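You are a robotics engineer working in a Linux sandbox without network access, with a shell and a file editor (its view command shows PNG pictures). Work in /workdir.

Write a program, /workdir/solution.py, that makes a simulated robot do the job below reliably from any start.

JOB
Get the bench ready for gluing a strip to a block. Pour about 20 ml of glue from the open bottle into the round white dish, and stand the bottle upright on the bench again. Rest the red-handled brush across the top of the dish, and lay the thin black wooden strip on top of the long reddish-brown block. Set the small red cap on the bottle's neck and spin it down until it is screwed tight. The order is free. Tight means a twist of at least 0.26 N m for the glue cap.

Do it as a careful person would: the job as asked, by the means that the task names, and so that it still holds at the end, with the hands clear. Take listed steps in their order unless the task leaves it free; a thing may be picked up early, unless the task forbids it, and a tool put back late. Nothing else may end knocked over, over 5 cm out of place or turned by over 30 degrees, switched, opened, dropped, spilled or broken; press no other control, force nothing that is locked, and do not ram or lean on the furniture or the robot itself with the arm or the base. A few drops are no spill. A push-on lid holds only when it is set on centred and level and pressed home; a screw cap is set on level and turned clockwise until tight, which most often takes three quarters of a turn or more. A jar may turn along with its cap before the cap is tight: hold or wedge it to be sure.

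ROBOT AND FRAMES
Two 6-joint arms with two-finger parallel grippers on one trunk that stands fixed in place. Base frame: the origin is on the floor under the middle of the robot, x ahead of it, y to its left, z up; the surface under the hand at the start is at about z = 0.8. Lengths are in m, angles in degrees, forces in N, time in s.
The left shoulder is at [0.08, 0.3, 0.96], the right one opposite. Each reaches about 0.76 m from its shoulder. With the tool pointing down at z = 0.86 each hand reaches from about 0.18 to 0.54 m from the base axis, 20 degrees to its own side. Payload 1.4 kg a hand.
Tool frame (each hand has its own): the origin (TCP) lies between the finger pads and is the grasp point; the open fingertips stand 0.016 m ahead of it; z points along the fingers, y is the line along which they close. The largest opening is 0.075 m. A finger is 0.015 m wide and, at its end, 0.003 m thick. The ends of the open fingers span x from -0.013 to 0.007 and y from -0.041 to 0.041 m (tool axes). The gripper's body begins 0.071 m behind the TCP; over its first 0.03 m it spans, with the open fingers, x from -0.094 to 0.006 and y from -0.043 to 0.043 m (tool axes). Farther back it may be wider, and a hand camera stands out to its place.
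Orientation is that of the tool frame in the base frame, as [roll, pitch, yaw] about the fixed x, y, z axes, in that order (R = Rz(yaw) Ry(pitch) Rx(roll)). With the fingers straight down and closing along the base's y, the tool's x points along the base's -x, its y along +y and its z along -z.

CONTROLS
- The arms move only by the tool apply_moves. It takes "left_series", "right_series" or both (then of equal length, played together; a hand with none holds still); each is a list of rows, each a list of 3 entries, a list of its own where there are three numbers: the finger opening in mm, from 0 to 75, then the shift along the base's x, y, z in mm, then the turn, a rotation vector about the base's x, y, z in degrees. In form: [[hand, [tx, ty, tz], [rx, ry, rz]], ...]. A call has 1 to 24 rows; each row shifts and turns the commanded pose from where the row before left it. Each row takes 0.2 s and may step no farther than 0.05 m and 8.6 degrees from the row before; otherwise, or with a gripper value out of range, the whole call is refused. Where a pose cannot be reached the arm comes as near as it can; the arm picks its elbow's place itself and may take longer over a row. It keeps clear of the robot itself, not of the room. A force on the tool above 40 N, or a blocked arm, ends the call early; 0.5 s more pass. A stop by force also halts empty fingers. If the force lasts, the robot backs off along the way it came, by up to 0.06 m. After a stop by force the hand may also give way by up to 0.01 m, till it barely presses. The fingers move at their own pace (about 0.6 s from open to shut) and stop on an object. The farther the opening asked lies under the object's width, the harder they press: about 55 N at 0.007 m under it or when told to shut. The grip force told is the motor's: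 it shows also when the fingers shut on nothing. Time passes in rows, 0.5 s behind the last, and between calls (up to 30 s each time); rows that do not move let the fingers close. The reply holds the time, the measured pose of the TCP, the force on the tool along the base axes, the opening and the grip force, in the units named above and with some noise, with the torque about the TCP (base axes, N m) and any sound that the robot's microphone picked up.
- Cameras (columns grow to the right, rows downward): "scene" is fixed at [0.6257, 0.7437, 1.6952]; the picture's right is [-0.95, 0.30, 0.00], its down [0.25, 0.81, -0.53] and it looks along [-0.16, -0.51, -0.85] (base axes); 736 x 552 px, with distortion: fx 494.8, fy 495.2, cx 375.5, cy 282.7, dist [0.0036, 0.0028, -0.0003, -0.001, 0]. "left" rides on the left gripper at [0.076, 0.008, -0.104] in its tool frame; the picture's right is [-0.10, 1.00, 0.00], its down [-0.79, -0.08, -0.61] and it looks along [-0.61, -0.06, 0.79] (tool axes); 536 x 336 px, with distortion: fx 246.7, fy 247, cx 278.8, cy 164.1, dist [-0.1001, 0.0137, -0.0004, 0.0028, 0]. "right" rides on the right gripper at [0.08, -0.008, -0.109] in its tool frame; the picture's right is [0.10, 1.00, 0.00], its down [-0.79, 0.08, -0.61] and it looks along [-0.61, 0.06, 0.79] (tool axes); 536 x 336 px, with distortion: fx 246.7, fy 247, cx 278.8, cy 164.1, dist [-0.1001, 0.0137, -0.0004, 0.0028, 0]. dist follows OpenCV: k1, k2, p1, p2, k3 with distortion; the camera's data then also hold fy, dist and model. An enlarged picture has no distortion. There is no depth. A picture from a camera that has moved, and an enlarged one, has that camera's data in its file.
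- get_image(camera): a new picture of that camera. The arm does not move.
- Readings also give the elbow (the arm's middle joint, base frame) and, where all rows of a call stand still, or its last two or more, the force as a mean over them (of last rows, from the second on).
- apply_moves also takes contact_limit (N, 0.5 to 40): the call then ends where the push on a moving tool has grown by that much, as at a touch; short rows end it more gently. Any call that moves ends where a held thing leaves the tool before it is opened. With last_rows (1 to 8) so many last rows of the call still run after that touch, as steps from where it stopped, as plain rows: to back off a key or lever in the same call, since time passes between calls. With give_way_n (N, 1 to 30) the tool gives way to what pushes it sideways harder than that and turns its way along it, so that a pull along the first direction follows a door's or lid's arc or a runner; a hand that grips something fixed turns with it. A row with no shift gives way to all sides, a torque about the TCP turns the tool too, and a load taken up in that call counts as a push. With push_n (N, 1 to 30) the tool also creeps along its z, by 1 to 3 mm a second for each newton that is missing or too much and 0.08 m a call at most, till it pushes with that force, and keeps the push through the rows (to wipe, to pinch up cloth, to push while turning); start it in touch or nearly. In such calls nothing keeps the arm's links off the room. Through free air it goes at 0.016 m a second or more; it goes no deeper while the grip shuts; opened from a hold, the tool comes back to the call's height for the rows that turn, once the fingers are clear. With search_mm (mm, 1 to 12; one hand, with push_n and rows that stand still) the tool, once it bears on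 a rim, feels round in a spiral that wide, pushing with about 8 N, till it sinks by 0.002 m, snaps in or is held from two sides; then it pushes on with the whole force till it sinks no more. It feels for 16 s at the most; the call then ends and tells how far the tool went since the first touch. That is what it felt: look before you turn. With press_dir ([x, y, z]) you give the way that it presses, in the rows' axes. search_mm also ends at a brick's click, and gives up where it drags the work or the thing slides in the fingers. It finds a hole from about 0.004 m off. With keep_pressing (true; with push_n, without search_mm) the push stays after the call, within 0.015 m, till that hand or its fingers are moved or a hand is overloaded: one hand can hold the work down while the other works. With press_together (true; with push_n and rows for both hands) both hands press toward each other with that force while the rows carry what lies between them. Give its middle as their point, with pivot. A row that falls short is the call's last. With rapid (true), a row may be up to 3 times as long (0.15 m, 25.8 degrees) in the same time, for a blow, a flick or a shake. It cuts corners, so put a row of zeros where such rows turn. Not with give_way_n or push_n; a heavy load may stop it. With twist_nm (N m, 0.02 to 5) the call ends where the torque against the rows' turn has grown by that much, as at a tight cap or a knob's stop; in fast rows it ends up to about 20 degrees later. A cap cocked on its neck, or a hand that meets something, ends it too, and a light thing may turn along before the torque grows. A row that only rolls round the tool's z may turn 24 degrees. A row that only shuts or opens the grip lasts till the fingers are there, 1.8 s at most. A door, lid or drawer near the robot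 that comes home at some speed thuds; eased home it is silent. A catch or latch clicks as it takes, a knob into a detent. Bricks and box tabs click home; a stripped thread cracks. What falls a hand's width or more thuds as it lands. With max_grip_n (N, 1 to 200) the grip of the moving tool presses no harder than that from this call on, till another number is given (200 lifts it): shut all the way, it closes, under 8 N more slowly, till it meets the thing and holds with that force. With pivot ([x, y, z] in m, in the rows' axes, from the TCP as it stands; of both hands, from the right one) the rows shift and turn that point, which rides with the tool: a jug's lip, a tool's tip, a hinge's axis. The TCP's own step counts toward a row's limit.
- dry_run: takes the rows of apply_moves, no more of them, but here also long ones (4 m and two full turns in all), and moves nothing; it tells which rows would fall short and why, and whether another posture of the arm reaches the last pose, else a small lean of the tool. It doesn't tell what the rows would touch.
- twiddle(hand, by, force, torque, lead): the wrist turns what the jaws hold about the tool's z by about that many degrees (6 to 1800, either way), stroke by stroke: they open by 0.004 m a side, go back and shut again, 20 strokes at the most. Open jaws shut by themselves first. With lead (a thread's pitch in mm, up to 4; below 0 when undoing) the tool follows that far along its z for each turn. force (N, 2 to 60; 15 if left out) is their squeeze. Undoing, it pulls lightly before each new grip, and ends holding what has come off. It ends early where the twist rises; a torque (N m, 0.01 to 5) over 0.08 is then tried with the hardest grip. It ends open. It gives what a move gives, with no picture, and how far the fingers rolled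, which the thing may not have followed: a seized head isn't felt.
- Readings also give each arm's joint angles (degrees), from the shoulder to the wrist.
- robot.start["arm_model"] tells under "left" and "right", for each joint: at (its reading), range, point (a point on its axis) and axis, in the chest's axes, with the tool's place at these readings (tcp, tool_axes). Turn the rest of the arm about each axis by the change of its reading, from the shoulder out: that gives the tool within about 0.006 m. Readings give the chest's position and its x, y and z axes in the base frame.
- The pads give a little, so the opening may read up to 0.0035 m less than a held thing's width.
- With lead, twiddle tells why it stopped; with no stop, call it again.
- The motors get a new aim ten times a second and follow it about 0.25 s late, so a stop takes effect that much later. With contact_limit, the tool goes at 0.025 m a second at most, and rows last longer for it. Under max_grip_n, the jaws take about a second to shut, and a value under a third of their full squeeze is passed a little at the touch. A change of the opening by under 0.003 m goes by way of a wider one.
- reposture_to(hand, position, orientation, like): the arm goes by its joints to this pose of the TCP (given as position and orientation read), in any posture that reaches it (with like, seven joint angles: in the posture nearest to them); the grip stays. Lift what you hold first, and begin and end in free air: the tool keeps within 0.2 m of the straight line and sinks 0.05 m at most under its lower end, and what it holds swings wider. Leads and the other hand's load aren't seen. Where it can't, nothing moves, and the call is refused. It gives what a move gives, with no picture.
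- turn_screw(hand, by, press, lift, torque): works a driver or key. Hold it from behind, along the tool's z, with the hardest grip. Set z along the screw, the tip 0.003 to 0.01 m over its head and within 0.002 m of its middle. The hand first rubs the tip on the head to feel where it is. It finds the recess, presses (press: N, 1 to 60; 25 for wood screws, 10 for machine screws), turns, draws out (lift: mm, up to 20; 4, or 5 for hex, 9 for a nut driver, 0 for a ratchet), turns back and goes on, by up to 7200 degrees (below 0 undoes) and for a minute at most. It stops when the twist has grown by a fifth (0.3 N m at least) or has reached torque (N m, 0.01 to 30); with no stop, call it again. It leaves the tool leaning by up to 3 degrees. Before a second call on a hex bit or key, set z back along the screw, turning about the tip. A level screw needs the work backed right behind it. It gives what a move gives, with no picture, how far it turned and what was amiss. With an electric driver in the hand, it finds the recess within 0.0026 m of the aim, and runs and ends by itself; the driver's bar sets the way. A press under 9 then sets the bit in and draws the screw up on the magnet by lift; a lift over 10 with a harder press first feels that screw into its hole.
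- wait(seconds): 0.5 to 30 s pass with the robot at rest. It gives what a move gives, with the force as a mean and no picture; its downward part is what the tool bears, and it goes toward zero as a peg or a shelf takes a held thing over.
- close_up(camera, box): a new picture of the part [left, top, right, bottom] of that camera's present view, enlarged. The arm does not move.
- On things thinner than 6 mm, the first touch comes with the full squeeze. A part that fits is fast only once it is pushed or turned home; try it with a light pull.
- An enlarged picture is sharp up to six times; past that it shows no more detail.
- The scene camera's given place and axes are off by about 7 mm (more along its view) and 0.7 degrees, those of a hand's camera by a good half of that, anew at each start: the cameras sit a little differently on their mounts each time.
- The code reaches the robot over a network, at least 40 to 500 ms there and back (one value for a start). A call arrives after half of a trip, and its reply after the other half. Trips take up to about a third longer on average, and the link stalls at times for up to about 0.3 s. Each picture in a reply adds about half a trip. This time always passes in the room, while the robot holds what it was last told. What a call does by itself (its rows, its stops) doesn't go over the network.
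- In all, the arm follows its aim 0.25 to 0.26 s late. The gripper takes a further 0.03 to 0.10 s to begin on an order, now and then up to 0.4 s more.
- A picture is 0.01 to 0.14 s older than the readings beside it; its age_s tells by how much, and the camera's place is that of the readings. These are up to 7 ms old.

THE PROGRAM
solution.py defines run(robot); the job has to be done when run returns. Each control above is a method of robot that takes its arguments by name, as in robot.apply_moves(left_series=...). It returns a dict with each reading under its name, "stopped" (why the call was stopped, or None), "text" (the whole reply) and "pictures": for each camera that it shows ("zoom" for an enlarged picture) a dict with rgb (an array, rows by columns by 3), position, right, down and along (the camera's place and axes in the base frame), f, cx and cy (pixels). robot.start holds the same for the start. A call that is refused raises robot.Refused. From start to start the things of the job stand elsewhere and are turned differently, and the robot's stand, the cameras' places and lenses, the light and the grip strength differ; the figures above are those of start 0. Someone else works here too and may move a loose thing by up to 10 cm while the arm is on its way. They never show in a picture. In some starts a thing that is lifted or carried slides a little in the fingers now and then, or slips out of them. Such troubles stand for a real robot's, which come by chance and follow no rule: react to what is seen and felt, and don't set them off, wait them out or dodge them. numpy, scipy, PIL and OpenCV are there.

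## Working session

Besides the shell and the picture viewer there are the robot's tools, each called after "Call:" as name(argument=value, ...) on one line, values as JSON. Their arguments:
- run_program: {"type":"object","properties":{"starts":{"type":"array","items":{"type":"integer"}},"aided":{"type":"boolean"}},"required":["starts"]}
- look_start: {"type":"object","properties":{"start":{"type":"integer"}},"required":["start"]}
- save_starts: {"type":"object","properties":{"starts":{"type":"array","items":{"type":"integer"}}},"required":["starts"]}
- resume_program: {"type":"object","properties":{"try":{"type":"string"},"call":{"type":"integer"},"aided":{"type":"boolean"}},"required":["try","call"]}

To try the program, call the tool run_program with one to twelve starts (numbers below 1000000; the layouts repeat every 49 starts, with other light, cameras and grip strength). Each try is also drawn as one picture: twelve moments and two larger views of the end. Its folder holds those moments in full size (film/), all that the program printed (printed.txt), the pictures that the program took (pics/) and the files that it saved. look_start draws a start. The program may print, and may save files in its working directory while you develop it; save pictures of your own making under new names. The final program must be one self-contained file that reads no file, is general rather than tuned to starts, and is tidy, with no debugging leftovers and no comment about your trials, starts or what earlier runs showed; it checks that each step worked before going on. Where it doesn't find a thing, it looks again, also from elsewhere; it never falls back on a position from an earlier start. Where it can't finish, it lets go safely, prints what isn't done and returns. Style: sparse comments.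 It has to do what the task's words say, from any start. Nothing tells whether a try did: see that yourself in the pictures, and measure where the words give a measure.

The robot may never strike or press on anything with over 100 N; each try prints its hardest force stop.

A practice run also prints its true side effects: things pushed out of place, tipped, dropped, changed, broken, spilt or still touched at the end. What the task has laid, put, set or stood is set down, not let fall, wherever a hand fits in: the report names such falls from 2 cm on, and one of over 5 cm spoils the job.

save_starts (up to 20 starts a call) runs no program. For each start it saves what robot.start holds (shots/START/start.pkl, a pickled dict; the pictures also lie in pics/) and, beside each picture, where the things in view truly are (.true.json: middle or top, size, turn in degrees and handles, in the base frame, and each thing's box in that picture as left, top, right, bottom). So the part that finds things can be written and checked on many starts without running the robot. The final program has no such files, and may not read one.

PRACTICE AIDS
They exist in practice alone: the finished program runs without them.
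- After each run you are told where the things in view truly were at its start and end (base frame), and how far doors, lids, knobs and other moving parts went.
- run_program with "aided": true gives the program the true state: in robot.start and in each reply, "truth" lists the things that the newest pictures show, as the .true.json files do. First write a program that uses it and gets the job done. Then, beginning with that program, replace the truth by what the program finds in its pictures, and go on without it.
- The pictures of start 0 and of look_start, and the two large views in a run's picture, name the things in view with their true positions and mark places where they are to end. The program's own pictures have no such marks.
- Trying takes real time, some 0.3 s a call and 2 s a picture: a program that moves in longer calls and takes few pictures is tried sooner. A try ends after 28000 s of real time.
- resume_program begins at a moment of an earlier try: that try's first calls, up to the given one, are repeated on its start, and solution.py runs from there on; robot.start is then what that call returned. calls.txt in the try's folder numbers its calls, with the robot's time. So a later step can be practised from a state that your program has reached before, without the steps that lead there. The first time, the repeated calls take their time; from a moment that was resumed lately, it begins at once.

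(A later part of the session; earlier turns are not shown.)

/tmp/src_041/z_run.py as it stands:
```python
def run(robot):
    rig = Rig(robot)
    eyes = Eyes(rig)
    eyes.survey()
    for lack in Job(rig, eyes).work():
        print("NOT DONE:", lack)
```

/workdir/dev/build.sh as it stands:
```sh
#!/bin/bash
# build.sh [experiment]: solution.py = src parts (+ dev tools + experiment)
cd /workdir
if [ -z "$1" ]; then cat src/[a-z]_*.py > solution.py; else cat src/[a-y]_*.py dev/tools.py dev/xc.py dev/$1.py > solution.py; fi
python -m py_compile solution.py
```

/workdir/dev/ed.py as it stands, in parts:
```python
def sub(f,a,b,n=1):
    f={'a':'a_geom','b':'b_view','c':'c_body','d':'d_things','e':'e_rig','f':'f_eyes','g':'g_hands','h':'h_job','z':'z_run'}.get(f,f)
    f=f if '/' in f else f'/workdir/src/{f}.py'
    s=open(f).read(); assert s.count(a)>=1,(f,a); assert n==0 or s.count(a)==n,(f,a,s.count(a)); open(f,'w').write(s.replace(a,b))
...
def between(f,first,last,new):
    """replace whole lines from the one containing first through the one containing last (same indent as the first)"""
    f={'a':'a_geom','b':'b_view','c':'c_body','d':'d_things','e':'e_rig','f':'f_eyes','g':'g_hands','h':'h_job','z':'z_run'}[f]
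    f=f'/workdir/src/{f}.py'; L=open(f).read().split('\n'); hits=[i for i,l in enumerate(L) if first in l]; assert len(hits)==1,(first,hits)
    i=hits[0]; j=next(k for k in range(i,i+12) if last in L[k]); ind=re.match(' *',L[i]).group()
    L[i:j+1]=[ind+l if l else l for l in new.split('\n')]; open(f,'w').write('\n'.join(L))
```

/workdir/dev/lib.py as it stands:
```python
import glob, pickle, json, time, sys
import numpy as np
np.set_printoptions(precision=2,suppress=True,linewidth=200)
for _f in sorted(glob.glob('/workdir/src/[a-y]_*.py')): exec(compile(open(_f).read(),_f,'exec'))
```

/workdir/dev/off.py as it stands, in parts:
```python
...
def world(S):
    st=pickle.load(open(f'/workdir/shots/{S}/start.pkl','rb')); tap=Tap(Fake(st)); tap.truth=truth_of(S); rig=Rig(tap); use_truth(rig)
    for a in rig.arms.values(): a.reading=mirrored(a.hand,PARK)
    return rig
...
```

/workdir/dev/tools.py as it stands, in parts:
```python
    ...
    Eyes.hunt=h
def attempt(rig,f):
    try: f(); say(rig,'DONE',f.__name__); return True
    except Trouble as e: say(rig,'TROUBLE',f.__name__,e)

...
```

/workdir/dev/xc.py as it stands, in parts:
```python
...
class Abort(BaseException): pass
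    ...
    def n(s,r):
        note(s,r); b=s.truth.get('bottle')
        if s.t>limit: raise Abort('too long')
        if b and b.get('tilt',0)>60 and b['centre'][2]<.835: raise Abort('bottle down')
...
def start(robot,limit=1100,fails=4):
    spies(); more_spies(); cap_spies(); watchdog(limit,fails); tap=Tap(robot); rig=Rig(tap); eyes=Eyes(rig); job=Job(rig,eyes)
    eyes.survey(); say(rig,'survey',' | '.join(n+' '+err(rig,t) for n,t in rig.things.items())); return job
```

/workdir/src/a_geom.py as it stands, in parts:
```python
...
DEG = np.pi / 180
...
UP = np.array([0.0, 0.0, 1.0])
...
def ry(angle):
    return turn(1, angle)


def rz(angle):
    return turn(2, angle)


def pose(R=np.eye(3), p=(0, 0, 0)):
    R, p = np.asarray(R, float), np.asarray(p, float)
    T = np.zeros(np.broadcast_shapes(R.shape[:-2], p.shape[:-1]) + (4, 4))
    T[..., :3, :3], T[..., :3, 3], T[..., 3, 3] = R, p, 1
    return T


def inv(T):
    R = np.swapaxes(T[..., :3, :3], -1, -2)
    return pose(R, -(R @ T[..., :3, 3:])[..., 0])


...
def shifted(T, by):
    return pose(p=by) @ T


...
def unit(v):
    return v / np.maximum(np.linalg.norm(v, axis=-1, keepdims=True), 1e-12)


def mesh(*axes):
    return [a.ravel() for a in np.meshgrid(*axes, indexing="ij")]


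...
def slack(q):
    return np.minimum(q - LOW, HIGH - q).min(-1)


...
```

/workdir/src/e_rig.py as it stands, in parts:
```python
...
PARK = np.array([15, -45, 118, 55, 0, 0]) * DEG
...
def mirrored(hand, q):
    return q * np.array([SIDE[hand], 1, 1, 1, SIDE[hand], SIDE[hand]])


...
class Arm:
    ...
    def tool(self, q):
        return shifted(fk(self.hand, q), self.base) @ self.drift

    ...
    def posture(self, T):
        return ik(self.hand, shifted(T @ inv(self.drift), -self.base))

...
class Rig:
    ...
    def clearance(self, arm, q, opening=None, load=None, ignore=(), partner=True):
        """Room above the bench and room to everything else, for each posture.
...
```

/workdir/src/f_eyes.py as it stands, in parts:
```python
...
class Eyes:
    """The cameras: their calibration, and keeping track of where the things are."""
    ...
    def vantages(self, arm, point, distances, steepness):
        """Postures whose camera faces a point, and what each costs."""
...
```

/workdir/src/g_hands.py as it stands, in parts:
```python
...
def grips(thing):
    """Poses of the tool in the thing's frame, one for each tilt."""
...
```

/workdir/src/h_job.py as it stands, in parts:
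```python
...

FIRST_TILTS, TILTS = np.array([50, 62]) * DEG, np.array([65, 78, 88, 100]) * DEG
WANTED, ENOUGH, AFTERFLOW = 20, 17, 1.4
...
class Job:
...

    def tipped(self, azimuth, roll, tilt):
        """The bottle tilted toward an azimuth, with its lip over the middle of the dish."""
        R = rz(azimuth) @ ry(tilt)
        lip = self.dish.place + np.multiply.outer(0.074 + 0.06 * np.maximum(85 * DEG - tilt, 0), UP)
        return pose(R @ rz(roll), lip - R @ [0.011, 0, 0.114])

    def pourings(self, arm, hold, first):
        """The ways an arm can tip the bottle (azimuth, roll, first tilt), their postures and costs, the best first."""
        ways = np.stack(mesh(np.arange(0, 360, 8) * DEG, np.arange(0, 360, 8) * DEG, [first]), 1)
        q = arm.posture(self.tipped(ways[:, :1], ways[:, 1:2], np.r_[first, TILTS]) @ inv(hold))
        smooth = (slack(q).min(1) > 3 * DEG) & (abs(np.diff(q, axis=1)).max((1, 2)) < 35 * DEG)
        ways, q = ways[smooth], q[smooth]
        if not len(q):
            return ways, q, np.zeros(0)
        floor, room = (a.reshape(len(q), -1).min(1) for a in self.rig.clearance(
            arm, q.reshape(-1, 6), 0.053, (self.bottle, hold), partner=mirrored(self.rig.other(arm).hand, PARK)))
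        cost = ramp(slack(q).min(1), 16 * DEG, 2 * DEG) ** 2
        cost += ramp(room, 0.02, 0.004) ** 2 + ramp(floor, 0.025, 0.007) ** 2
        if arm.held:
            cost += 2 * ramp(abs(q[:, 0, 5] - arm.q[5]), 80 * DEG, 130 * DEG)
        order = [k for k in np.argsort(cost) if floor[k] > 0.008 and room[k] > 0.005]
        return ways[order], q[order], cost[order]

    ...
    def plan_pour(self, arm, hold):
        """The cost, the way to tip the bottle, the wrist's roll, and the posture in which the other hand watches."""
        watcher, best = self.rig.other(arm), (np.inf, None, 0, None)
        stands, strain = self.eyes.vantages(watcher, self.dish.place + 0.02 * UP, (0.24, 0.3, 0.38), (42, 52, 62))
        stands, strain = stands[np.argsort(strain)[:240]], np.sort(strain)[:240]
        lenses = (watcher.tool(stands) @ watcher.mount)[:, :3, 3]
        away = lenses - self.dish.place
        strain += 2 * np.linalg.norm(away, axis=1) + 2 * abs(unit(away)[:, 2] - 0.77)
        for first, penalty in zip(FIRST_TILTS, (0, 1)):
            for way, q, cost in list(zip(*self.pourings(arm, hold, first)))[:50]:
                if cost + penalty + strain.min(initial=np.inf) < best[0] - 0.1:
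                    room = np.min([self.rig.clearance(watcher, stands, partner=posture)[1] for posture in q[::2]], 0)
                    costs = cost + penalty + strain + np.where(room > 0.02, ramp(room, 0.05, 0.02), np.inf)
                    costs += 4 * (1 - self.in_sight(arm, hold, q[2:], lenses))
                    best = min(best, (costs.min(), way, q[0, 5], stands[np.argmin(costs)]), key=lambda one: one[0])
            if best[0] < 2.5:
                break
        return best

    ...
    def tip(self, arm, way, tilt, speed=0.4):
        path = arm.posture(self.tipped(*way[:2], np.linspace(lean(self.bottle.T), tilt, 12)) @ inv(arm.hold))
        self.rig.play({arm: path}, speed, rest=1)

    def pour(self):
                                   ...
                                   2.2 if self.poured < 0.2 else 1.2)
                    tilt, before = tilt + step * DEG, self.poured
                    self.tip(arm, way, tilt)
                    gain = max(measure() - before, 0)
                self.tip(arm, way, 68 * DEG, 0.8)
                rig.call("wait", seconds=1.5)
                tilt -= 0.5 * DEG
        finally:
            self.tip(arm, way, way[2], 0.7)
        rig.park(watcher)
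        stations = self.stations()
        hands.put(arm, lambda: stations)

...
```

```bash
cd /workdir/dev; cat > a_tmp2.py <<'E'
from off import *
S=int(sys.argv[1])
rig=world(S); eyes=Eyes(rig); job=Job(rig,eyes)
job.bottle.T=None; hold=inv(grips(job.bottle)[0])
print(job.dish.place, rig.low, rig.high if hasattr(rig,'high') else None)
arm=rig.arms['right']
for first in FIRST_TILTS:
  print('first',first/DEG)
  for az in range(0,360,16):
    ways=np.stack(mesh([az*DEG],np.arange(0,360,4)*DEG,[first]),1)
    q=arm.posture(job.tipped(ways[:,:1],ways[:,1:2],np.r_[first,TILTS])@inv(hold))
    sl=np.nan_to_num(slack(q).min(1),nan=-9); k=np.argmax(sl)
    if sl[k]>-0.3:
        fl,ro=rig.clearance(arm,q[k],0.053,(job.bottle,hold),partner=mirrored('left',PARK))
        print(az,round(ways[k,1]/DEG),slack(q[k])/DEG,np.round(abs(np.diff(q[k],axis=0)).max()/DEG),fl*1000,ro*1000,np.round(q[k][0]/DEG),np.round(q[k][-1]/DEG))
E
python a_tmp2.py 47
```

```text
[ 0.77 -0.14  0.8 ] [ 0.25 -0.5 ] [0.83 0.74]
first 50.0
80 148 [-10.24 -10.24 -10.24 -10.24 -10.24] 14.0 [17.57 20.45 27.02 33.81 42.94] [39.65 50.   50.   50.   42.82] [  8.  77.  14.  65.   7. 126.] [ 18.  78.  14.  82.  54. 123.]
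96 120 [-8.7   1.29  7.58 10.29 13.28] 13.0 [32.41 39.64 49.17 52.17 60.3 ] [18.14 16.99 18.76 22.05 27.26] [  9.  76.  26.  33.  12. 127.] [17. 74. 37.  6. 49. 85.]
112 112 [-0.37 10.76 21.45 27.87 31.56] 12.0 [31.78 38.89 48.34 48.36 53.29] [ 5.46  0.57 -1.45 -1.53  0.08] [  7.  76.  30.  21.   2. 118.] [ 12.  70.  56. -22.  29.  75.]
128 100 [ 2.01 13.1  22.7  25.9  28.75] 15.0 [24.9  28.84 35.95 39.04 44.1 ] [-15.16 -22.47 -25.08 -24.64 -21.31] [  5.  80.  29.   9.  -9. 116.] [  7.  76.  53. -37.   5.  76.]
144 76 [ -9.35  -2.83 -10.24 -10.24 -10.24] 12.0 [ -3.05  -4.23   0.64  -5.06 -12.41] [-31.15 -39.05 -32.83 -25.54 -21.18] [  5.  86.  33. -17. -14. 127.] [  3. 105.  14. -46. -16.  95.]
160 72 [-10.24 -10.24 -10.24 -10.24 -10.24] 14.0 [ -4.5   -3.14   2.35 -11.56 -18.26] [-19.09 -17.62  -6.27 -16.56 -20.98] [  3.  96.  14.  -9. -29. 127.] [  2. 105.  14. -53. -32. 106.]
176 68 [-10.24 -10.24 -10.24 -10.24 -10.24] 17.0 [ -3.8   -0.46  -4.83 -18.45 -24.53] [ -0.99   4.36  -8.75 -19.25 -23.12] [  1.  97.  14. -10. -44. 127.] [  1. 106.  14. -65. -45. 121.]
192 76 [-10.24 -10.24 -10.24 -10.24 -10.24] 25.0 [ 2.69  9.95 22.19  6.13 -4.23] [ 2.19 14.91 17.82  2.39 -6.4 ] [  0.  93.  14.  12. -63. 104.] [  1. 104.  14. -66. -62. 125.]
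208 88 [-10.24 -10.24 -10.24 -10.24 -10.24] 44.0 [ 0.09  8.84 25.09 47.68 21.76] [21.13 37.   31.03 19.84 13.8 ] [  1.  88.  14.  71. -70.  43.] [  1. 101.  14. -69. -79. 127.]
224 160 [-10.24 -10.24 -10.24 -10.24 -10.24] 11.0 [-26.69 -17.02  -0.31  18.29  38.58] [ 1.58 -4.38 14.85 28.72 38.58] [ 13.  80.  14.  98. -12. -20.] [  8.  79.  14.  57. -40. -20.]
240 168 [-10.24 -10.24 -10.24 -10.24 -10.24] 10.0 [-26.18 -17.    -1.25  16.33  35.2 ] [-5.04  2.73 12.96 22.5  38.79] [ 17.  79.  14.  97.  -4. -36.] [  9.  78.  14.  64. -41. -39.]
256 264 [ 0.01 11.26 21.5  24.67 26.35] 14.0 [19.77 22.77 29.4  36.35 41.18] [16.55 14.35  7.47  6.81 13.43] [  21.   79.   35.    2.    9. -118.] [ 19.  79.  50. -40.  -2. -78.]
272 248 [ 0.91 11.91 22.44 27.39 31.41] 13.0 [31.78 38.89 48.34 48.36 53.29] [17.76 17.7  17.58 18.09 25.49] [  20.   78.   26.   23.   -0. -117.] [ 14.  70.  55. -22. -27. -75.]
288 240 [-7.17  2.85  8.74 12.04 15.4 ] 13.0 [32.41 39.64 49.17 52.17 60.3 ] [18.14 16.99 18.76 22.05 30.87] [  17.   77.   23.   34.  -11. -125.] [ 10.  73.  39.   4. -47. -84.]
304 196 [-10.24 -10.24 -10.24 -10.24 -10.24] 15.0 [ 4.06  6.54 13.34 23.1  32.23] [50.   50.   43.61 35.24 39.45] [  20.   76.   14.   77.    1. -114.] [   9.   78.   14.   96.  -47. -122.]
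first 62.0
80 52 [-10.24 -10.24 -10.24 -10.24 -10.24] 15.0 [-47.67 -54.03 -74.55 -84.32 -86.8 ] [23.77 21.51  9.33  7.02 -3.56] [ 21. 109.  14. -79.  76.  90.] [ 17. 113.  14. -96.  46.  55.]
96 120 [-0.79  1.29  7.58 10.29 13.28] 13.0 [37.81 39.64 49.17 52.17 60.3 ] [16.93 16.99 18.76 22.05 27.26] [ 11.  75.  28.  30.  22. 119.] [17. 74. 37.  6. 49. 85.]
112 112 [ 8.45 10.76 21.45 27.87 31.56] 12.0 [37.08 38.89 48.34 48.36 53.29] [ 1.34  0.57 -1.45 -1.53  0.08] [  8.  73.  39.  12.   9. 110.] [ 12.  70.  56. -22.  29.  75.]
128 100 [10.83 13.1  22.7  25.9  28.75] 12.0 [27.64 28.84 35.95 39.04 44.1 ] [-21.36 -22.47 -25.08 -24.64 -21.31] [  5.  77.  39.  -3.  -4. 107.] [  7.  76.  53. -37.   5.  76.]
144 64 [-10.24 -10.24 -10.24 -10.24 -10.24] 12.0 [-17.58 -17.3  -28.08 -40.64 -44.75] [-36.49 -33.79 -35.81 -47.14 -49.2 ] [  6. 103.  14. -29.  -5. 128.] [  4. 108.  14. -60. -14. 104.]
160 68 [-10.24 -10.24 -10.24 -10.24 -10.24] 12.0 [ -7.75  -7.2  -10.1  -23.25 -28.75] [-19.97 -17.82 -17.19 -27.41 -29.85] [  3. 101.  14. -25. -27. 125.] [  2. 107.  14. -58. -31. 110.]
176 68 [-10.24 -10.24 -10.24 -10.24 -10.24] 15.0 [ -1.49  -0.46  -4.83 -18.45 -24.53] [  3.27   4.36  -8.75 -19.25 -23.12] [  1. 100.  14. -24. -44. 125.] [  1. 106.  14. -65. -45. 121.]
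192 76 [-10.24 -10.24 -10.24 -10.24 -10.24] 22.0 [ 7.78  9.95 22.19  6.13 -4.23] [11.23 14.91 17.82  2.39 -6.4 ] [  0.  96.  14.  -8. -64. 109.] [  1. 104.  14. -66. -62. 125.]
208 88 [-10.24 -10.24 -10.24 -10.24 -10.24] 44.0 [ 6.35  8.84 25.09 47.68 21.76] [35.29 37.   31.03 19.84 13.8 ] [  1.  89.  14.  55. -75.  47.] [  1. 101.  14. -69. -79. 127.]
224 124 [-10.24 -10.24 -10.24 -10.24 -10.24] 8.0 [-0.31  2.17 16.   22.89 36.39] [10.38 10.58 11.33 13.07 23.45] [  7.  83.  14.  98. -46. -13.] [  4.  84.  14.  74. -69. -20.]
240 152 [-10.24 -10.24 -10.24 -10.24 -10.24] 10.0 [-18.99 -16.62  -2.51  12.14  29.35] [ 8.54  7.5  10.88 15.75 21.7 ] [ 13.  80.  14.  97. -23. -35.] [  7.  79.  14.  76. -51. -41.]
256 260 [11.6  13.7  20.56 24.12 27.28] 13.0 [27.64 28.84 35.95 39.04 44.1 ] [14.4  13.98 10.59  9.47 14.53] [  21.   79.   36.   -1.    6. -106.] [ 19.  77.  51. -36.  -3. -76.]
272 248 [ 9.62 11.91 22.44 27.39 31.41] 12.0 [37.08 38.89 48.34 48.36 53.29] [17.8  17.7  17.58 18.09 25.49] [  18.   74.   37.   12.   -8. -108.] [ 14.  70.  55. -22. -27. -75.]
288 240 [ 0.77  2.85  8.74 12.04 15.4 ] 13.0 [37.81 39.64 49.17 52.17 60.3 ] [16.93 16.99 18.76 22.05 30.87] [  15.   76.   27.   30.  -20. -117.] [ 10.  73.  39.   4. -47. -84.]
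304 196 [-10.24 -10.24 -10.24 -10.24 -10.24] 13.0 [ 5.54  6.54 13.34 23.1  32.23] [50.   50.   43.61 35.24 39.45] [  17.   76.   14.   80.  -11. -114.] [   9.   78.   14.   96.  -47. -122.]
320 292 [-10.24 -10.24 -13.52 -14.85 -12.73] 44.0 [ -6.97 -21.84 -46.95 -55.6  -57.85] [  7.73 -28.62 -46.97 -49.36 -47.33] [   3.  101.   14.  -27.  -88. -122.] [   5.  110.   14. -101.  -64.  -30.]
```

```bash
cd /workdir/dev; cat > /tmp/e.py <<'E'
import sys; sys.path.insert(0,'/workdir/dev')
from ed import *
sub('h','FIRST_TILTS, TILTS = np.array([50, 62]) * DEG, np.array([65, 78, 88, 100]) * DEG',
 '''TILTS = np.array([65, 78, 88, 100]) * DEG
# Penalty, aim short of the dish's middle, first tilt, search step, distances to watch from: at ease, and stretched.
POURING = ((0, 0, 50 * DEG, 8 * DEG, (0.24, 0.3, 0.38)), (1, 0.008, 62 * DEG, 4 * DEG, (0.3, 0.38, 0.46)))''')
between('h','    def tipped(self','        smooth = (slack','''    def tipped(self, azimuth, roll, short, tilt):
        """The bottle tilted toward an azimuth, with its lip over the dish."""
        R = rz(azimuth) @ ry(tilt)
        lip = self.dish.place - [short, 0, 0] + np.multiply.outer(0.074 + 0.06 * np.maximum(85 * DEG - tilt, 0), UP)
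        return pose(R @ rz(roll), lip - R @ [0.011, 0, 0.114])

    def pourings(self, arm, hold, short, first, step):
        """The ways an arm can tip the bottle, their postures and their costs, the best first."""
        angles = np.arange(0, 2 * np.pi - 0.01, step)
        ways = np.stack(mesh(angles, angles, [short], [first]), 1)
        q = arm.posture(self.tipped(ways[:, :1], ways[:, 1:2], short, np.r_[first, TILTS]) @ inv(hold))
''')
E
cat ed.py; python /tmp/e.py; sed -n 44,62p ../src/h_job.py
```

```text
def sub(f,a,b,n=1):
    f={'a':'a_geom','b':'b_view','c':'c_body','d':'d_things','e':'e_rig','f':'f_eyes','g':'g_hands','h':'h_job','z':'z_run'}.get(f,f)
    f=f if '/' in f else f'/workdir/src/{f}.py'
    s=open(f).read(); assert s.count(a)>=1,(f,a); assert n==0 or s.count(a)==n,(f,a,s.count(a)); open(f,'w').write(s.replace(a,b))
import re
def between(f,first,last,new):
    """replace whole lines from the one containing first through the one containing last (same indent as the first)"""
    f={'a':'a_geom','b':'b_view','c':'c_body','d':'d_things','e':'e_rig','f':'f_eyes','g':'g_hands','h':'h_job','z':'z_run'}[f]
    f=f'/workdir/src/{f}.py'; L=open(f).read().split('\n'); hits=[i for i,l in enumerate(L) if first in l]; assert len(hits)==1,(first,hits)
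    i=hits[0]; j=next(k for k in range(i,i+12) if last in L[k]); ind=re.match(' *',L[i]).group()
    L[i:j+1]=[ind+l if l else l for l in new.split('\n')]; open(f,'w').write('\n'.join(L))

    def rest_brush(self):
        self.hands.lay(self.brush, self.dish, self.brush_goals)

        def tipped(self, azimuth, roll, short, tilt):
            """The bottle tilted toward an azimuth, with its lip over the dish."""
            R = rz(azimuth) @ ry(tilt)
            lip = self.dish.place - [short, 0, 0] + np.multiply.outer(0.074 + 0.06 * np.maximum(85 * DEG - tilt, 0), UP)
            return pose(R @ rz(roll), lip - R @ [0.011, 0, 0.114])

        def pourings(self, arm, hold, short, first, step):
            """The ways an arm can tip the bottle, their postures and their costs, the best first."""
            angles = np.arange(0, 2 * np.pi - 0.01, step)
            ways = np.stack(mesh(angles, angles, [short], [first]), 1)
            q = arm.posture(self.tipped(ways[:, :1], ways[:, 1:2], short, np.r_[first, TILTS]) @ inv(hold))

        ways, q = ways[smooth], q[smooth]
        if not len(q):
            return ways, q, np.zeros(0)
```

```bash
cd /workdir/dev; cat > /tmp/e.py <<'E'
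s=open('/workdir/src/h_job.py').read()
i=s.index('        def tipped(self'); j=s.index('        ways, q = ways[smooth]')
s=s[:i]+'''    def tipped(self, azimuth, roll, short, tilt):
        """The bottle tilted toward an azimuth, with its lip over the dish."""
        R = rz(azimuth) @ ry(tilt)
        lip = self.dish.place - [short, 0, 0] + np.multiply.outer(0.074 + 0.06 * np.maximum(85 * DEG - tilt, 0), UP)
        return pose(R @ rz(roll), lip - R @ [0.011, 0, 0.114])

    def pourings(self, arm, hold, short, first, step):
        """The ways an arm can tip the bottle, their postures and their costs, the best first."""
        angles = np.arange(0, 2 * np.pi - 0.01, step)
        ways = np.stack(mesh(angles, angles, [short], [first]), 1)
        q = arm.posture(self.tipped(ways[:, :1], ways[:, 1:2], short, np.r_[first, TILTS]) @ inv(hold))
        smooth = (slack(q).min(1) > 3 * DEG) & (abs(np.diff(q, axis=1)).max((1, 2)) < 35 * DEG)
'''+s[j:]
i=s.index('        stands, strain = self.eyes.vantages(watcher'); j=s.index('                if cost + penalty + strain.min')
s=s[:i]+'''        for penalty, short, first, step, distances in POURING:
            stands, strain = self.eyes.vantages(watcher, self.dish.place + 0.02 * UP, distances, (42, 52, 62))
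            stands, strain = stands[np.argsort(strain)[:240]], np.sort(strain)[:240]
            lenses = (watcher.tool(stands) @ watcher.mount)[:, :3, 3]
            away = lenses - self.dish.place
            strain += 2 * np.linalg.norm(away, axis=1) + 2 * abs(unit(away)[:, 2] - 0.77)
            for way, q, cost in list(zip(*self.pourings(arm, hold, short, first, step)))[:50]:
'''+s[j:]
s=s.replace('self.tipped(*way[:2], np.linspace','self.tipped(*way[:3], np.linspace').replace('self.tip(arm, way, way[2], 0.7)','self.tip(arm, way, way[3], 0.7)')
open('/workdir/src/h_job.py','w').write(s)
E
python /tmp/e.py; sed -n 1,10p ../src/h_job.py; sed -n 46,105p ../src/h_job.py; grep -n "way\b" tools.py xc.py | head
cat > a_tmp.py <<'E'
from off import *
import os
for S in [int(a) for a in sys.argv[1:]]:
    if not os.path.exists(f'/workdir/shots/{S}/start.pkl'): print(S,'no shot'); continue
    rig=world(S); eyes=Eyes(rig); job=Job(rig,eyes)
    if job.dish.T is None or rig.low is None: print(S,'no dish'); continue
    job.bottle.T=None; hold=inv(grips(job.bottle)[0]); T0=job.dish.T; out=[]
    for dx in (-.008,0,.008):
        job.dish.T=shifted(T0,[dx,0,0]); t=time.time()
        r=min(((*job.plan_pour(a,hold),a.hand) for a in rig.arms.values()),key=lambda r:r[0])
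        d=np.linalg.norm((rig.arms['left' if r[4]=='right' else 'right'].tool(r[3])@rig.arms['left' if r[4]=='right' else 'right'].mount)[:3,3]-job.dish.place) if r[3] is not None else 0
        out.append(f'{r[0]:.1f} {r[4][0]} {np.round(r[1]/DEG) if r[1] is not None else 0} d{d:.2f} {time.time()-t:.1f}s')
    print(S,T0[:2,3],' | '.join(out),flush=True)
E
python a_tmp.py 47 13 11 0
```

```text
# ---------------------------------------------------------------- the job

TILTS = np.array([65, 78, 88, 100]) * DEG
# Penalty, aim short of the dish's middle, first tilt, search step, distances to watch from: at ease, and stretched.
POURING = ((0, 0, 50 * DEG, 8 * DEG, (0.24, 0.3, 0.38)), (1, 0.008, 62 * DEG, 4 * DEG, (0.3, 0.38, 0.46)))
WANTED, ENOUGH, AFTERFLOW = 20, 17, 1.4
STROKE = 60 * DEG
TIGHT = 0.42
TRIES = 6
WRENCH = pose(pointing(0, 65 * DEG), [0, 0, 0.014])
        self.hands.lay(self.brush, self.dish, self.brush_goals)

    def tipped(self, azimuth, roll, short, tilt):
        """The bottle tilted toward an azimuth, with its lip over the dish."""
        R = rz(azimuth) @ ry(tilt)
        lip = self.dish.place - [short, 0, 0] + np.multiply.outer(0.074 + 0.06 * np.maximum(85 * DEG - tilt, 0), UP)
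        return pose(R @ rz(roll), lip - R @ [0.011, 0, 0.114])

    def pourings(self, arm, hold, short, first, step):
        """The ways an arm can tip the bottle, their postures and their costs, the best first."""
        angles = np.arange(0, 2 * np.pi - 0.01, step)
        ways = np.stack(mesh(angles, angles, [short], [first]), 1)
        q = arm.posture(self.tipped(ways[:, :1], ways[:, 1:2], short, np.r_[first, TILTS]) @ inv(hold))
        smooth = (slack(q).min(1) > 3 * DEG) & (abs(np.diff(q, axis=1)).max((1, 2)) < 35 * DEG)
        ways, q = ways[smooth], q[smooth]
        if not len(q):
            return ways, q, np.zeros(0)
        floor, room = (a.reshape(len(q), -1).min(1) for a in self.rig.clearance(
            arm, q.reshape(-1, 6), 0.053, (self.bottle, hold), partner=mirrored(self.rig.other(arm).hand, PARK)))
        cost = ramp(slack(q).min(1), 16 * DEG, 2 * DEG) ** 2
        cost += ramp(room, 0.02, 0.004) ** 2 + ramp(floor, 0.025, 0.007) ** 2
        if arm.held:
            cost += 2 * ramp(abs(q[:, 0, 5] - arm.q[5]), 80 * DEG, 130 * DEG)
        order = [k for k in np.argsort(cost) if floor[k] > 0.008 and room[k] > 0.005]
        return ways[order], q[order], cost[order]

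    def in_sight(self, arm, hold, postures, lenses):
        """For each lens, the share of the dish's far wall that the pouring arm never covers."""
        centres, radii = arm.spheres(postures, 0.053)
        bottle = carry(arm.tool(postures) @ hold, box([0], [0], [20, 45, 70, 100]))
        centres = np.concatenate([centres, bottle], 1).reshape(-1, 3)
        radii = np.tile(np.r_[radii, 0.027, 0.027, 0.027, 0.014], len(postures)) + 0.008
        away = self.dish.place - lenses
        angle = np.arctan2(away[:, 1], away[:, 0])[:, None] + np.linspace(-1.2, 1.2, 5)
        wall = self.dish.place + np.stack([0.03 * np.cos(angle), 0.03 * np.sin(angle), 0.02 + 0 * angle], -1)
        rays, offsets = unit(lenses[:, None] - wall), centres - wall[:, :, None]
        along = np.maximum(np.einsum("lwi,lwci->lwc", rays, offsets), 0)
        return ((offsets ** 2).sum(-1) - along ** 2 > radii ** 2).all(-1).mean(1)

    def plan_pour(self, arm, hold):
        """The cost, the way to tip the bottle, the wrist's roll, and the posture in which the other hand watches."""
        watcher, best = self.rig.other(arm), (np.inf, None, 0, None)
        for penalty, short, first, step, distances in POURING:
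            stands, strain = self.eyes.vantages(watcher, self.dish.place + 0.02 * UP, distances, (42, 52, 62))
            stands, strain = stands[np.argsort(strain)[:240]], np.sort(strain)[:240]
            lenses = (watcher.tool(stands) @ watcher.mount)[:, :3, 3]
            away = lenses - self.dish.place
            strain += 2 * np.linalg.norm(away, axis=1) + 2 * abs(unit(away)[:, 2] - 0.77)
            for way, q, cost in list(zip(*self.pourings(arm, hold, short, first, step)))[:50]:
                if cost + penalty + strain.min(initial=np.inf) < best[0] - 0.1:
                    room = np.min([self.rig.clearance(watcher, stands, partner=posture)[1] for posture in q[::2]], 0)
                    costs = cost + penalty + strain + np.where(room > 0.02, ramp(room, 0.05, 0.02), np.inf)
                    costs += 4 * (1 - self.in_sight(arm, hold, q[2:], lenses))
                    best = min(best, (costs.min(), way, q[0, 5], stands[np.argmin(costs)]), key=lambda one: one[0])
            if best[0] < 2.5:
                break
        return best

    def aim_bottle(self):
        """Bring the tilted bottle and the other hand's camera to the dish; returns the arm and the way to tip."""
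47 [ 0.77 -0.14] 2.6 r [112. 120.   0.  62.] d0.39 0.7s | 3.0 r [108. 116.   0.  62.] d0.39 0.8s | 3.9 r [108. 116.   0.  62.] d0.47 0.6s
13 [ 0.72 -0.23] 2.2 r [112. 128.   0.  50.] d0.39 0.2s | 2.9 r [ 96. 140.   0.  62.] d0.47 1.1s | 3.3 r [ 92. 136.   0.  62.] d0.47 0.9s
11 [ 0.7  -0.04] 1.2 r [136. 112.   0.  50.] d0.40 1.2s | 1.4 r [136. 112.   0.  50.] d0.40 0.6s | 1.7 r [128. 112.   0.  50.] d0.39 0.6s
0 [0.52 0.04] 0.9 r [152. 144.   0.  50.] d0.32 3.6s | 0.9 r [152. 144.   0.  50.] d0.32 4.0s | 0.9 r [152. 136.   0.  50.] d0.32 3.0s
```

```bash
cd /workdir; dev/build.sh x18; cat dev/xc.py | head -70
```

```text
def capsetup(robot,path):
    global rig,eyes,tap,job,H,L,R,b,c,at,rep,pic
    spies(); rig,eyes=load_state(robot,path); tap=rig.robot; job=Job(rig,eyes); H=job.hands
    L,R=rig.arms['left'],rig.arms['right']; b,c=job.bottle,job.cap
    def at(a,h): return b.T@pose(rz(a),h*UP)@inv(L.hold)
    def rep(tag,look=True):
        r=tap.last
        if look: eyes.look(L)
        tb,tc=tap.truth['bottle'],tap.truth['cap']; T=L.T@L.hold
        print(tag,tap.count,((T[:3,3]-b.place)*1000).round(1),round(heading(T)/DEG),'F',r.get('left_mean force',r['left_ft_force']),'M',r['left_moment'],'w',L.width,'cap',tc['centre'],tc['yaw'],tc['tilt'],'b',tb['centre'],tb['yaw'],tb['tilt'],extra(r)[:3] if r.get('stopped') or 'ound' in r['text'] else '')
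    def pic(n):
        v=eyes.look(L); keep(n,v=v,z=eyes.zoom(L,v,np.vstack([ring(b.T,30,(70,114)),ring(c.T,16,(0,24))])),b=b.T,c=c.T)
def jac(hand,q):
    T=fk(hand,q); D=fk(hand,q+1e-5*np.eye(6))
    return np.c_[D[:,:3,3]-T[:3,3],rotvec(D[:,:3,:3]@T[:3,:3].T)]/1e-5
def more_spies():
    def glue(s,r,dish,view):
        b=s.rig.things['bottle']; say(s.rig,'  glue',f'{r:.1f} tilt {lean(b.T)/DEG:.1f}',err(s.rig,b)); keep('glue',z=view,d=dish.T,b=b.T)
    spy(Eyes,'glue_in',glue)
    spy(Eyes,'steer_by',lambda s,r,arm,th,w: say(s.rig,'  steer',r,(arm.drift[:3,3]*1000).round(1),'cap',[s.rig.robot.truth.get('cap',{}).get(k) for k in('yaw','tilt','foot_top_z')],'bottle yaw',s.rig.robot.truth.get('bottle',{}).get('yaw')))
    for name in ('lay_strip','pour','set_cap','tighten','rest_brush'):
        def wrapit(name,f):
            def g(s):
                save_state(s.rig,s.eyes,f'{s.rig.robot.count}_{name}',s,quiet=True); say(s.rig,'BEGIN',name)
                try: f(s)
                except Trouble as e: say(s.rig,'FAILED',name,e); raise
                say(s.rig,'END',name)
            g.__name__=name; return g
        setattr(Job,name,wrapit(name,getattr(Job,name)))
    play=Rig.play
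    def p(s,paths,speed=1.,rest=0,touching=False):
        play(s,paths,speed,rest,touching)
        if touching and speed==.4 and rest==2:
            t=list(paths)[0]; say(s,'  twist',round((t.moment[2]-s.other(t).moment[2])/2,2),t.moment[2],'w',t.width)
    Rig.play=p
def verdict(job,lacks):
    say(job.rig,'LACKS',lacks); print('lacks',lacks,'poured',round(job.poured,1),'cpu',round(time.process_time()),'wall',round(sum(v[1] for v in job.rig.robot.wall.values())))
def resume_job(robot,path):
    spies(); more_spies(); rig,eyes=load_state(robot,path); job=Job(rig,eyes); vars(job).update(rig.saved); return job
class Abort(BaseException): pass
def watchdog(limit=1100,fails=4):
    note=Tap.note
    def n(s,r):
        note(s,r); b=s.truth.get('bottle')
        if s.t>limit: raise Abort('too long')
        if b and b.get('tilt',0)>60 and b['centre'][2]<.835: raise Abort('bottle down')
    Tap.note=n
    clear=Job.clear_hands; count=[0]
    def c(s):
        count[0]+=1
        if count[0]>fails+1: raise Abort('too many failures')
        return clear(s)
    Job.clear_hands=c
def cap_spies():
    slide=Rig.slide
    def sl(s,arm,T,speed=.6,rest=0,touching=False):
        was=arm.T; cap=arm.held and arm.held.name=='cap' and touching and speed==.12 and T[2,3]>.87
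        if cap:
            b,c=s.things['bottle'],s.things['cap']; tb,tc=s.robot.truth['bottle'],s.robot.truth['cap']
            A=np.array([unit(arm.T[:3,0]*[1,1,0]),unit(arm.T[:3,1]*[1,1,0])])
            if c.place[2]>.9135: say(s,'  peck true',(A@(np.array(tc['centre'])-tb['centre'])*1000).round(1),'belief',(A@(carry(c.T,c.size*UP/2)[0]-b.place)*1000).round(1),'z',round(tc['foot_top_z'][0]*1000-914),round(c.place[2]*1000-914,1),'tilt',tc['tilt'],tb['tilt'])
        slide(s,arm,T,speed,rest,touching)
        if cap: say(s,'    step',round(c.place[2]*1000-914,1),'lag',round((arm.T-T)[2,3]*1000,1),'btilt',s.robot.truth['bottle']['tilt'],s.robot.truth['cap']['tilt'])
    Rig.slide=sl
def guarded(job,f):
    try: verdict(job,f())
    except (Abort,Trouble) as e: print('ABORT',e); say(job.rig,'ABORT',e)
def only(*names):
    und=Job.undone
    Job.undone=lambda s:[(l,f) for l,f in und(s) if f.__name__ in names]
```

Call:
run_program(starts=[47,96,145,194,13,111], aided=true)

```text
start 47: the program crashed; ended at 24 s after 19 calls; force stops 0; side effects: none; picture: runs/065_start47/film.png
truly, at the start (base frame, m): glue bottle middle [0.635, 0.045, 0.857], turned -133.0 degrees; glue dish middle [0.765, -0.139, 0.817], turned -157.0 degrees; cork-faced assembly bench top [0.54, 0.12, 0.8], turned -180.0 degrees; glue brush middle [0.624, 0.325, 0.808], turned -11.0 degrees; ebony strip middle [0.54, 0.123, 0.803], turned 161.0 degrees; mahogany block middle [0.483, -0.264, 0.809], turned 37.0 degrees; glue cap middle [0.589, 0.22, 0.812], turned -180.0 degrees; felt buffing block middle [0.759, 0.24, 0.815], turned -180.0 degrees
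truly, at the end (base frame, m): glue bottle middle [0.635, 0.045, 0.857], turned -133.0 degrees; glue dish middle [0.765, -0.139, 0.817], turned -157.0 degrees; cork-faced assembly bench top [0.54, 0.12, 0.8], turned -180.0 degrees; glue brush middle [0.624, 0.325, 0.808], turned -11.0 degrees; ebony strip middle [0.54, 0.123, 0.803], turned 161.0 degrees; mahogany block middle [0.483, -0.264, 0.809], turned 37.0 degrees; glue cap middle [0.589, 0.22, 0.812], turned -180.0 degrees; felt buffing block middle [0.759, 0.24, 0.815], turned -180.0 degrees
Traceback (most recent call last):
  File "solution.py", line 2252, in run
    job=start(robot); guarded(job,job.work)
                      ~~~~~~~^^^^^^^^^^^^^^
  File "solution.py", line 2243, in guarded
    try: verdict(job,f())
                     ~^^
  File "solution.py", line 2073, in work
    self.find_all()
    ~~~~~~~~~~~~~^^
  File "solution.py", line 2062, in find_all
    if thing.T is not None and not attempt(self.eyes.hunt, thing):
                                   ~~~~~~~^^^^^^^^^^^^^^^^^^^^^^^
  File "solution.py", line 2174, in attempt
    try: f(); say(rig,'DONE',f.__name__); return True
         ~^^
TypeError: 'Thing' object is not callable

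start 96: the program crashed; ended at 23 s after 20 calls; force stops 0; side effects: none; picture: runs/065_start96/film.png
truly, at the start (base frame, m): glue bottle middle [0.635, 0.045, 0.857], turned -133.0 degrees; glue dish middle [0.765, -0.139, 0.817], turned -157.0 degrees; cork-faced assembly bench top [0.54, 0.12, 0.8], turned -180.0 degrees; glue brush middle [0.624, 0.325, 0.808], turned -11.0 degrees; ebony strip middle [0.54, 0.123, 0.803], turned 161.0 degrees; mahogany block middle [0.483, -0.264, 0.809], turned 37.0 degrees; glue cap middle [0.589, 0.22, 0.812], turned -180.0 degrees; felt buffing block middle [0.759, 0.24, 0.815], turned -180.0 degrees
truly, at the end (base frame, m): glue bottle middle [0.635, 0.045, 0.857], turned -133.0 degrees; glue dish middle [0.765, -0.139, 0.817], turned -157.0 degrees; cork-faced assembly bench top [0.54, 0.12, 0.8], turned -180.0 degrees; glue brush middle [0.624, 0.325, 0.808], turned -11.0 degrees; ebony strip middle [0.54, 0.123, 0.803], turned 161.0 degrees; mahogany block middle [0.483, -0.264, 0.809], turned 37.0 degrees; glue cap middle [0.589, 0.22, 0.812], turned -180.0 degrees; felt buffing block middle [0.759, 0.24, 0.815], turned -180.0 degrees
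Traceback (most recent call last):
  File "solution.py", line 2252, in run
    job=start(robot); guarded(job,job.work)
                      ~~~~~~~^^^^^^^^^^^^^^
  File "solution.py", line 2243, in guarded
    try: verdict(job,f())
                     ~^^
  File "solution.py", line 2073, in work
    self.find_all()
    ~~~~~~~~~~~~~^^
  File "solution.py", line 2062, in find_all
    if thing.T is not None and not attempt(self.eyes.hunt, thing):
                                   ~~~~~~~^^^^^^^^^^^^^^^^^^^^^^^
  File "solution.py", line 2174, in attempt
    try: f(); say(rig,'DONE',f.__name__); return True
         ~^^
TypeError: 'Thing' object is not callable

start 145: the program crashed; ended at 22 s after 20 calls; force stops 0; side effects: none; picture: runs/065_start145/film.png
truly, at the start (base frame, m): glue bottle middle [0.635, 0.045, 0.857], turned -133.0 degrees; glue dish middle [0.765, -0.139, 0.817], turned -157.0 degrees; cork-faced assembly bench top [0.54, 0.12, 0.8], turned -180.0 degrees; glue brush middle [0.624, 0.325, 0.808], turned -11.0 degrees; ebony strip middle [0.54, 0.123, 0.803], turned 161.0 degrees; mahogany block middle [0.483, -0.264, 0.809], turned 37.0 degrees; glue cap middle [0.589, 0.22, 0.812], turned -180.0 degrees; felt buffing block middle [0.759, 0.24, 0.815], turned -180.0 degrees
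truly, at the end (base frame, m): glue bottle middle [0.635, 0.045, 0.857], turned -133.0 degrees; glue dish middle [0.765, -0.139, 0.817], turned -157.0 degrees; cork-faced assembly bench top [0.54, 0.12, 0.8], turned -180.0 degrees; glue brush middle [0.624, 0.325, 0.808], turned -11.0 degrees; ebony strip middle [0.54, 0.123, 0.803], turned 161.0 degrees; mahogany block middle [0.483, -0.264, 0.809], turned 37.0 degrees; glue cap middle [0.589, 0.22, 0.812], turned -180.0 degrees; felt buffing block middle [0.759, 0.24, 0.815], turned -180.0 degrees
Traceback (most recent call last):
  File "solution.py", line 2252, in run
    job=start(robot); guarded(job,job.work)
                      ~~~~~~~^^^^^^^^^^^^^^
  File "solution.py", line 2243, in guarded
    try: verdict(job,f())
                     ~^^
  File "solution.py", line 2073, in work
    self.find_all()
    ~~~~~~~~~~~~~^^
  File "solution.py", line 2062, in find_all
    if thing.T is not None and not attempt(self.eyes.hunt, thing):
                                   ~~~~~~~^^^^^^^^^^^^^^^^^^^^^^^
  File "solution.py", line 2174, in attempt
    try: f(); say(rig,'DONE',f.__name__); return True
         ~^^
TypeError: 'Thing' object is not callable

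start 194: the program crashed; ended at 25 s after 20 calls; force stops 0; side effects: none; picture: runs/065_start194/film.png
truly, at the start (base frame, m): glue bottle middle [0.635, 0.045, 0.857], turned -133.0 degrees; glue dish middle [0.765, -0.139, 0.817], turned -157.0 degrees; cork-faced assembly bench top [0.54, 0.12, 0.8], turned -180.0 degrees; glue brush middle [0.624, 0.325, 0.808], turned -11.0 degrees; ebony strip middle [0.54, 0.123, 0.803], turned 161.0 degrees; mahogany block middle [0.483, -0.264, 0.809], turned 37.0 degrees; glue cap middle [0.589, 0.22, 0.812], turned -180.0 degrees; felt buffing block middle [0.759, 0.24, 0.815], turned -180.0 degrees
truly, at the end (base frame, m): glue bottle middle [0.635, 0.045, 0.857], turned -133.0 degrees; glue dish middle [0.765, -0.139, 0.817], turned -157.0 degrees; cork-faced assembly bench top [0.54, 0.12, 0.8], turned -180.0 degrees; glue brush middle [0.624, 0.325, 0.808], turned -11.0 degrees; ebony strip middle [0.54, 0.123, 0.803], turned 161.0 degrees; mahogany block middle [0.483, -0.264, 0.809], turned 37.0 degrees; glue cap middle [0.589, 0.22, 0.812], turned -180.0 degrees; felt buffing block middle [0.759, 0.24, 0.815], turned -180.0 degrees
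Traceback (most recent call last):
  File "solution.py", line 2252, in run
    job=start(robot); guarded(job,job.work)
                      ~~~~~~~^^^^^^^^^^^^^^
  File "solution.py", line 2243, in guarded
    try: verdict(job,f())
                     ~^^
  File "solution.py", line 2073, in work
    self.find_all()
    ~~~~~~~~~~~~~^^
  File "solution.py", line 2062, in find_all
    if thing.T is not None and not attempt(self.eyes.hunt, thing):
                                   ~~~~~~~^^^^^^^^^^^^^^^^^^^^^^^
  File "solution.py", line 2174, in attempt
    try: f(); say(rig,'DONE',f.__name__); return True
         ~^^
TypeError: 'Thing' object is not callable

start 13: the program crashed; ended at 24 s after 19 calls; force stops 0; side effects: none; picture: runs/065_start13/film.png
truly, at the start (base frame, m): glue bottle middle [0.602, 0.0, 0.857], turned 28.0 degrees; glue dish middle [0.717, -0.23, 0.817], turned 149.0 degrees; cork-faced assembly bench top [0.49, -0.03, 0.8], turned -180.0 degrees; glue brush middle [0.51, 0.22, 0.808], turned 15.0 degrees; ebony strip middle [0.338, -0.148, 0.803], turned -94.0 degrees; mahogany block middle [0.49, -0.259, 0.809], turned 80.0 degrees; glue cap middle [0.521, 0.07, 0.812], turned -180.0 degrees; felt buffing block middle [0.691, 0.09, 0.815], turned -180.0 degrees
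truly, at the end (base frame, m): glue bottle middle [0.602, 0.0, 0.857], turned 28.0 degrees; glue dish middle [0.717, -0.23, 0.817], turned 149.0 degrees; cork-faced assembly bench top [0.49, -0.03, 0.8], turned -180.0 degrees; glue brush middle [0.51, 0.22, 0.808], turned 15.0 degrees; ebony strip middle [0.338, -0.148, 0.803], turned -94.0 degrees; mahogany block middle [0.49, -0.259, 0.809], turned 80.0 degrees; glue cap middle [0.521, 0.07, 0.812], turned -180.0 degrees; felt buffing block middle [0.691, 0.09, 0.815], turned -180.0 degrees
Traceback (most recent call last):
  File "solution.py", line 2252, in run
    job=start(robot); guarded(job,job.work)
                      ~~~~~~~^^^^^^^^^^^^^^
  File "solution.py", line 2243, in guarded
    try: verdict(job,f())
                     ~^^
  File "solution.py", line 2073, in work
    self.find_all()
    ~~~~~~~~~~~~~^^
  File "solution.py", line 2062, in find_all
    if thing.T is not None and not attempt(self.eyes.hunt, thing):
                                   ~~~~~~~^^^^^^^^^^^^^^^^^^^^^^^
  File "solution.py", line 2174, in attempt
    try: f(); say(rig,'DONE',f.__name__); return True
         ~^^
TypeError: 'Thing' object is not callable

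start 111: the program crashed; ended at 22 s after 19 calls; force stops 0; side effects: none; picture: runs/065_start111/film.png
truly, at the start (base frame, m): glue bottle middle [0.602, 0.0, 0.857], turned 28.0 degrees; glue dish middle [0.717, -0.23, 0.817], turned 149.0 degrees; cork-faced assembly bench top [0.49, -0.03, 0.8], turned -180.0 degrees; glue brush middle [0.51, 0.22, 0.808], turned 15.0 degrees; ebony strip middle [0.338, -0.148, 0.803], turned -94.0 degrees; mahogany block middle [0.49, -0.259, 0.809], turned 80.0 degrees; glue cap middle [0.521, 0.07, 0.812], turned -180.0 degrees; felt buffing block middle [0.691, 0.09, 0.815], turned -180.0 degrees
truly, at the end (base frame, m): glue bottle middle [0.602, 0.0, 0.857], turned 28.0 degrees; glue dish middle [0.717, -0.23, 0.817], turned 149.0 degrees; cork-faced assembly bench top [0.49, -0.03, 0.8], turned -180.0 degrees; glue brush middle [0.51, 0.22, 0.808], turned 15.0 degrees; ebony strip middle [0.338, -0.148, 0.803], turned -94.0 degrees; mahogany block middle [0.49, -0.259, 0.809], turned 80.0 degrees; glue cap middle [0.521, 0.07, 0.812], turned -180.0 degrees; felt buffing block middle [0.691, 0.09, 0.815], turned -180.0 degrees
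Traceback (most recent call last):
  File "solution.py", line 2252, in run
    job=start(robot); guarded(job,job.work)
                      ~~~~~~~^^^^^^^^^^^^^^
  File "solution.py", line 2243, in guarded
    try: verdict(job,f())
                     ~^^
  File "solution.py", line 2073, in work
    self.find_all()
    ~~~~~~~~~~~~~^^
  File "solution.py", line 2062, in find_all
    if thing.T is not None and not attempt(self.eyes.hunt, thing):
                                   ~~~~~~~^^^^^^^^^^^^^^^^^^^^^^^
  File "solution.py", line 2174, in attempt
    try: f(); say(rig,'DONE',f.__name__); return True
         ~^^
TypeError: 'Thing' object is not callable
```

```bash
cd /workdir; grep -n "def attempt" -A4 dev/tools.py dev/xc.py; sed -i 's/^def attempt(/def dev_attempt(/' dev/tools.py; dev/build.sh x18; python - <<'E'
import ast,collections
t=ast.parse(open('/workdir/solution.py').read())
names=[n.name for n in t.body if isinstance(n,(ast.FunctionDef,ast.ClassDef))]+[x.id for n in t.body if isinstance(n,ast.Assign) for tg in n.targets for x in ast.walk(tg) if isinstance(x,ast.Name)]
print([k for k,v in collections.Counter(names).items() if v>1])
E
grep -n "^def start" -A14 dev/*.py | head -30; cat src/z_run.py
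```

```text
dev/tools.py:82:def attempt(rig,f):
dev/tools.py-83-    try: f(); say(rig,'DONE',f.__name__); return True
dev/tools.py-84-    except Trouble as e: say(rig,'TROUBLE',f.__name__,e)
dev/tools.py-85-
dev/tools.py-86-def wrap(angle): return (angle + np.pi) % (2 * np.pi) - np.pi
[]
dev/xc.py:71:def start(robot,limit=1100,fails=4):
dev/xc.py-72-    spies(); more_spies(); cap_spies(); watchdog(limit,fails); tap=Tap(robot); rig=Rig(tap); eyes=Eyes(rig); job=Job(rig,eyes)
dev/xc.py-73-    eyes.survey(); say(rig,'survey',' | '.join(n+' '+err(rig,t) for n,t in rig.things.items())); return job
def run(robot):
    rig = Rig(robot)
    eyes = Eyes(rig)
    lacks = Job(rig, eyes).work() if attempt(eyes.survey) else ["the whole job, as the bench could not be surveyed"]
    for lack in lacks:
        print("NOT DONE:", lack)
```

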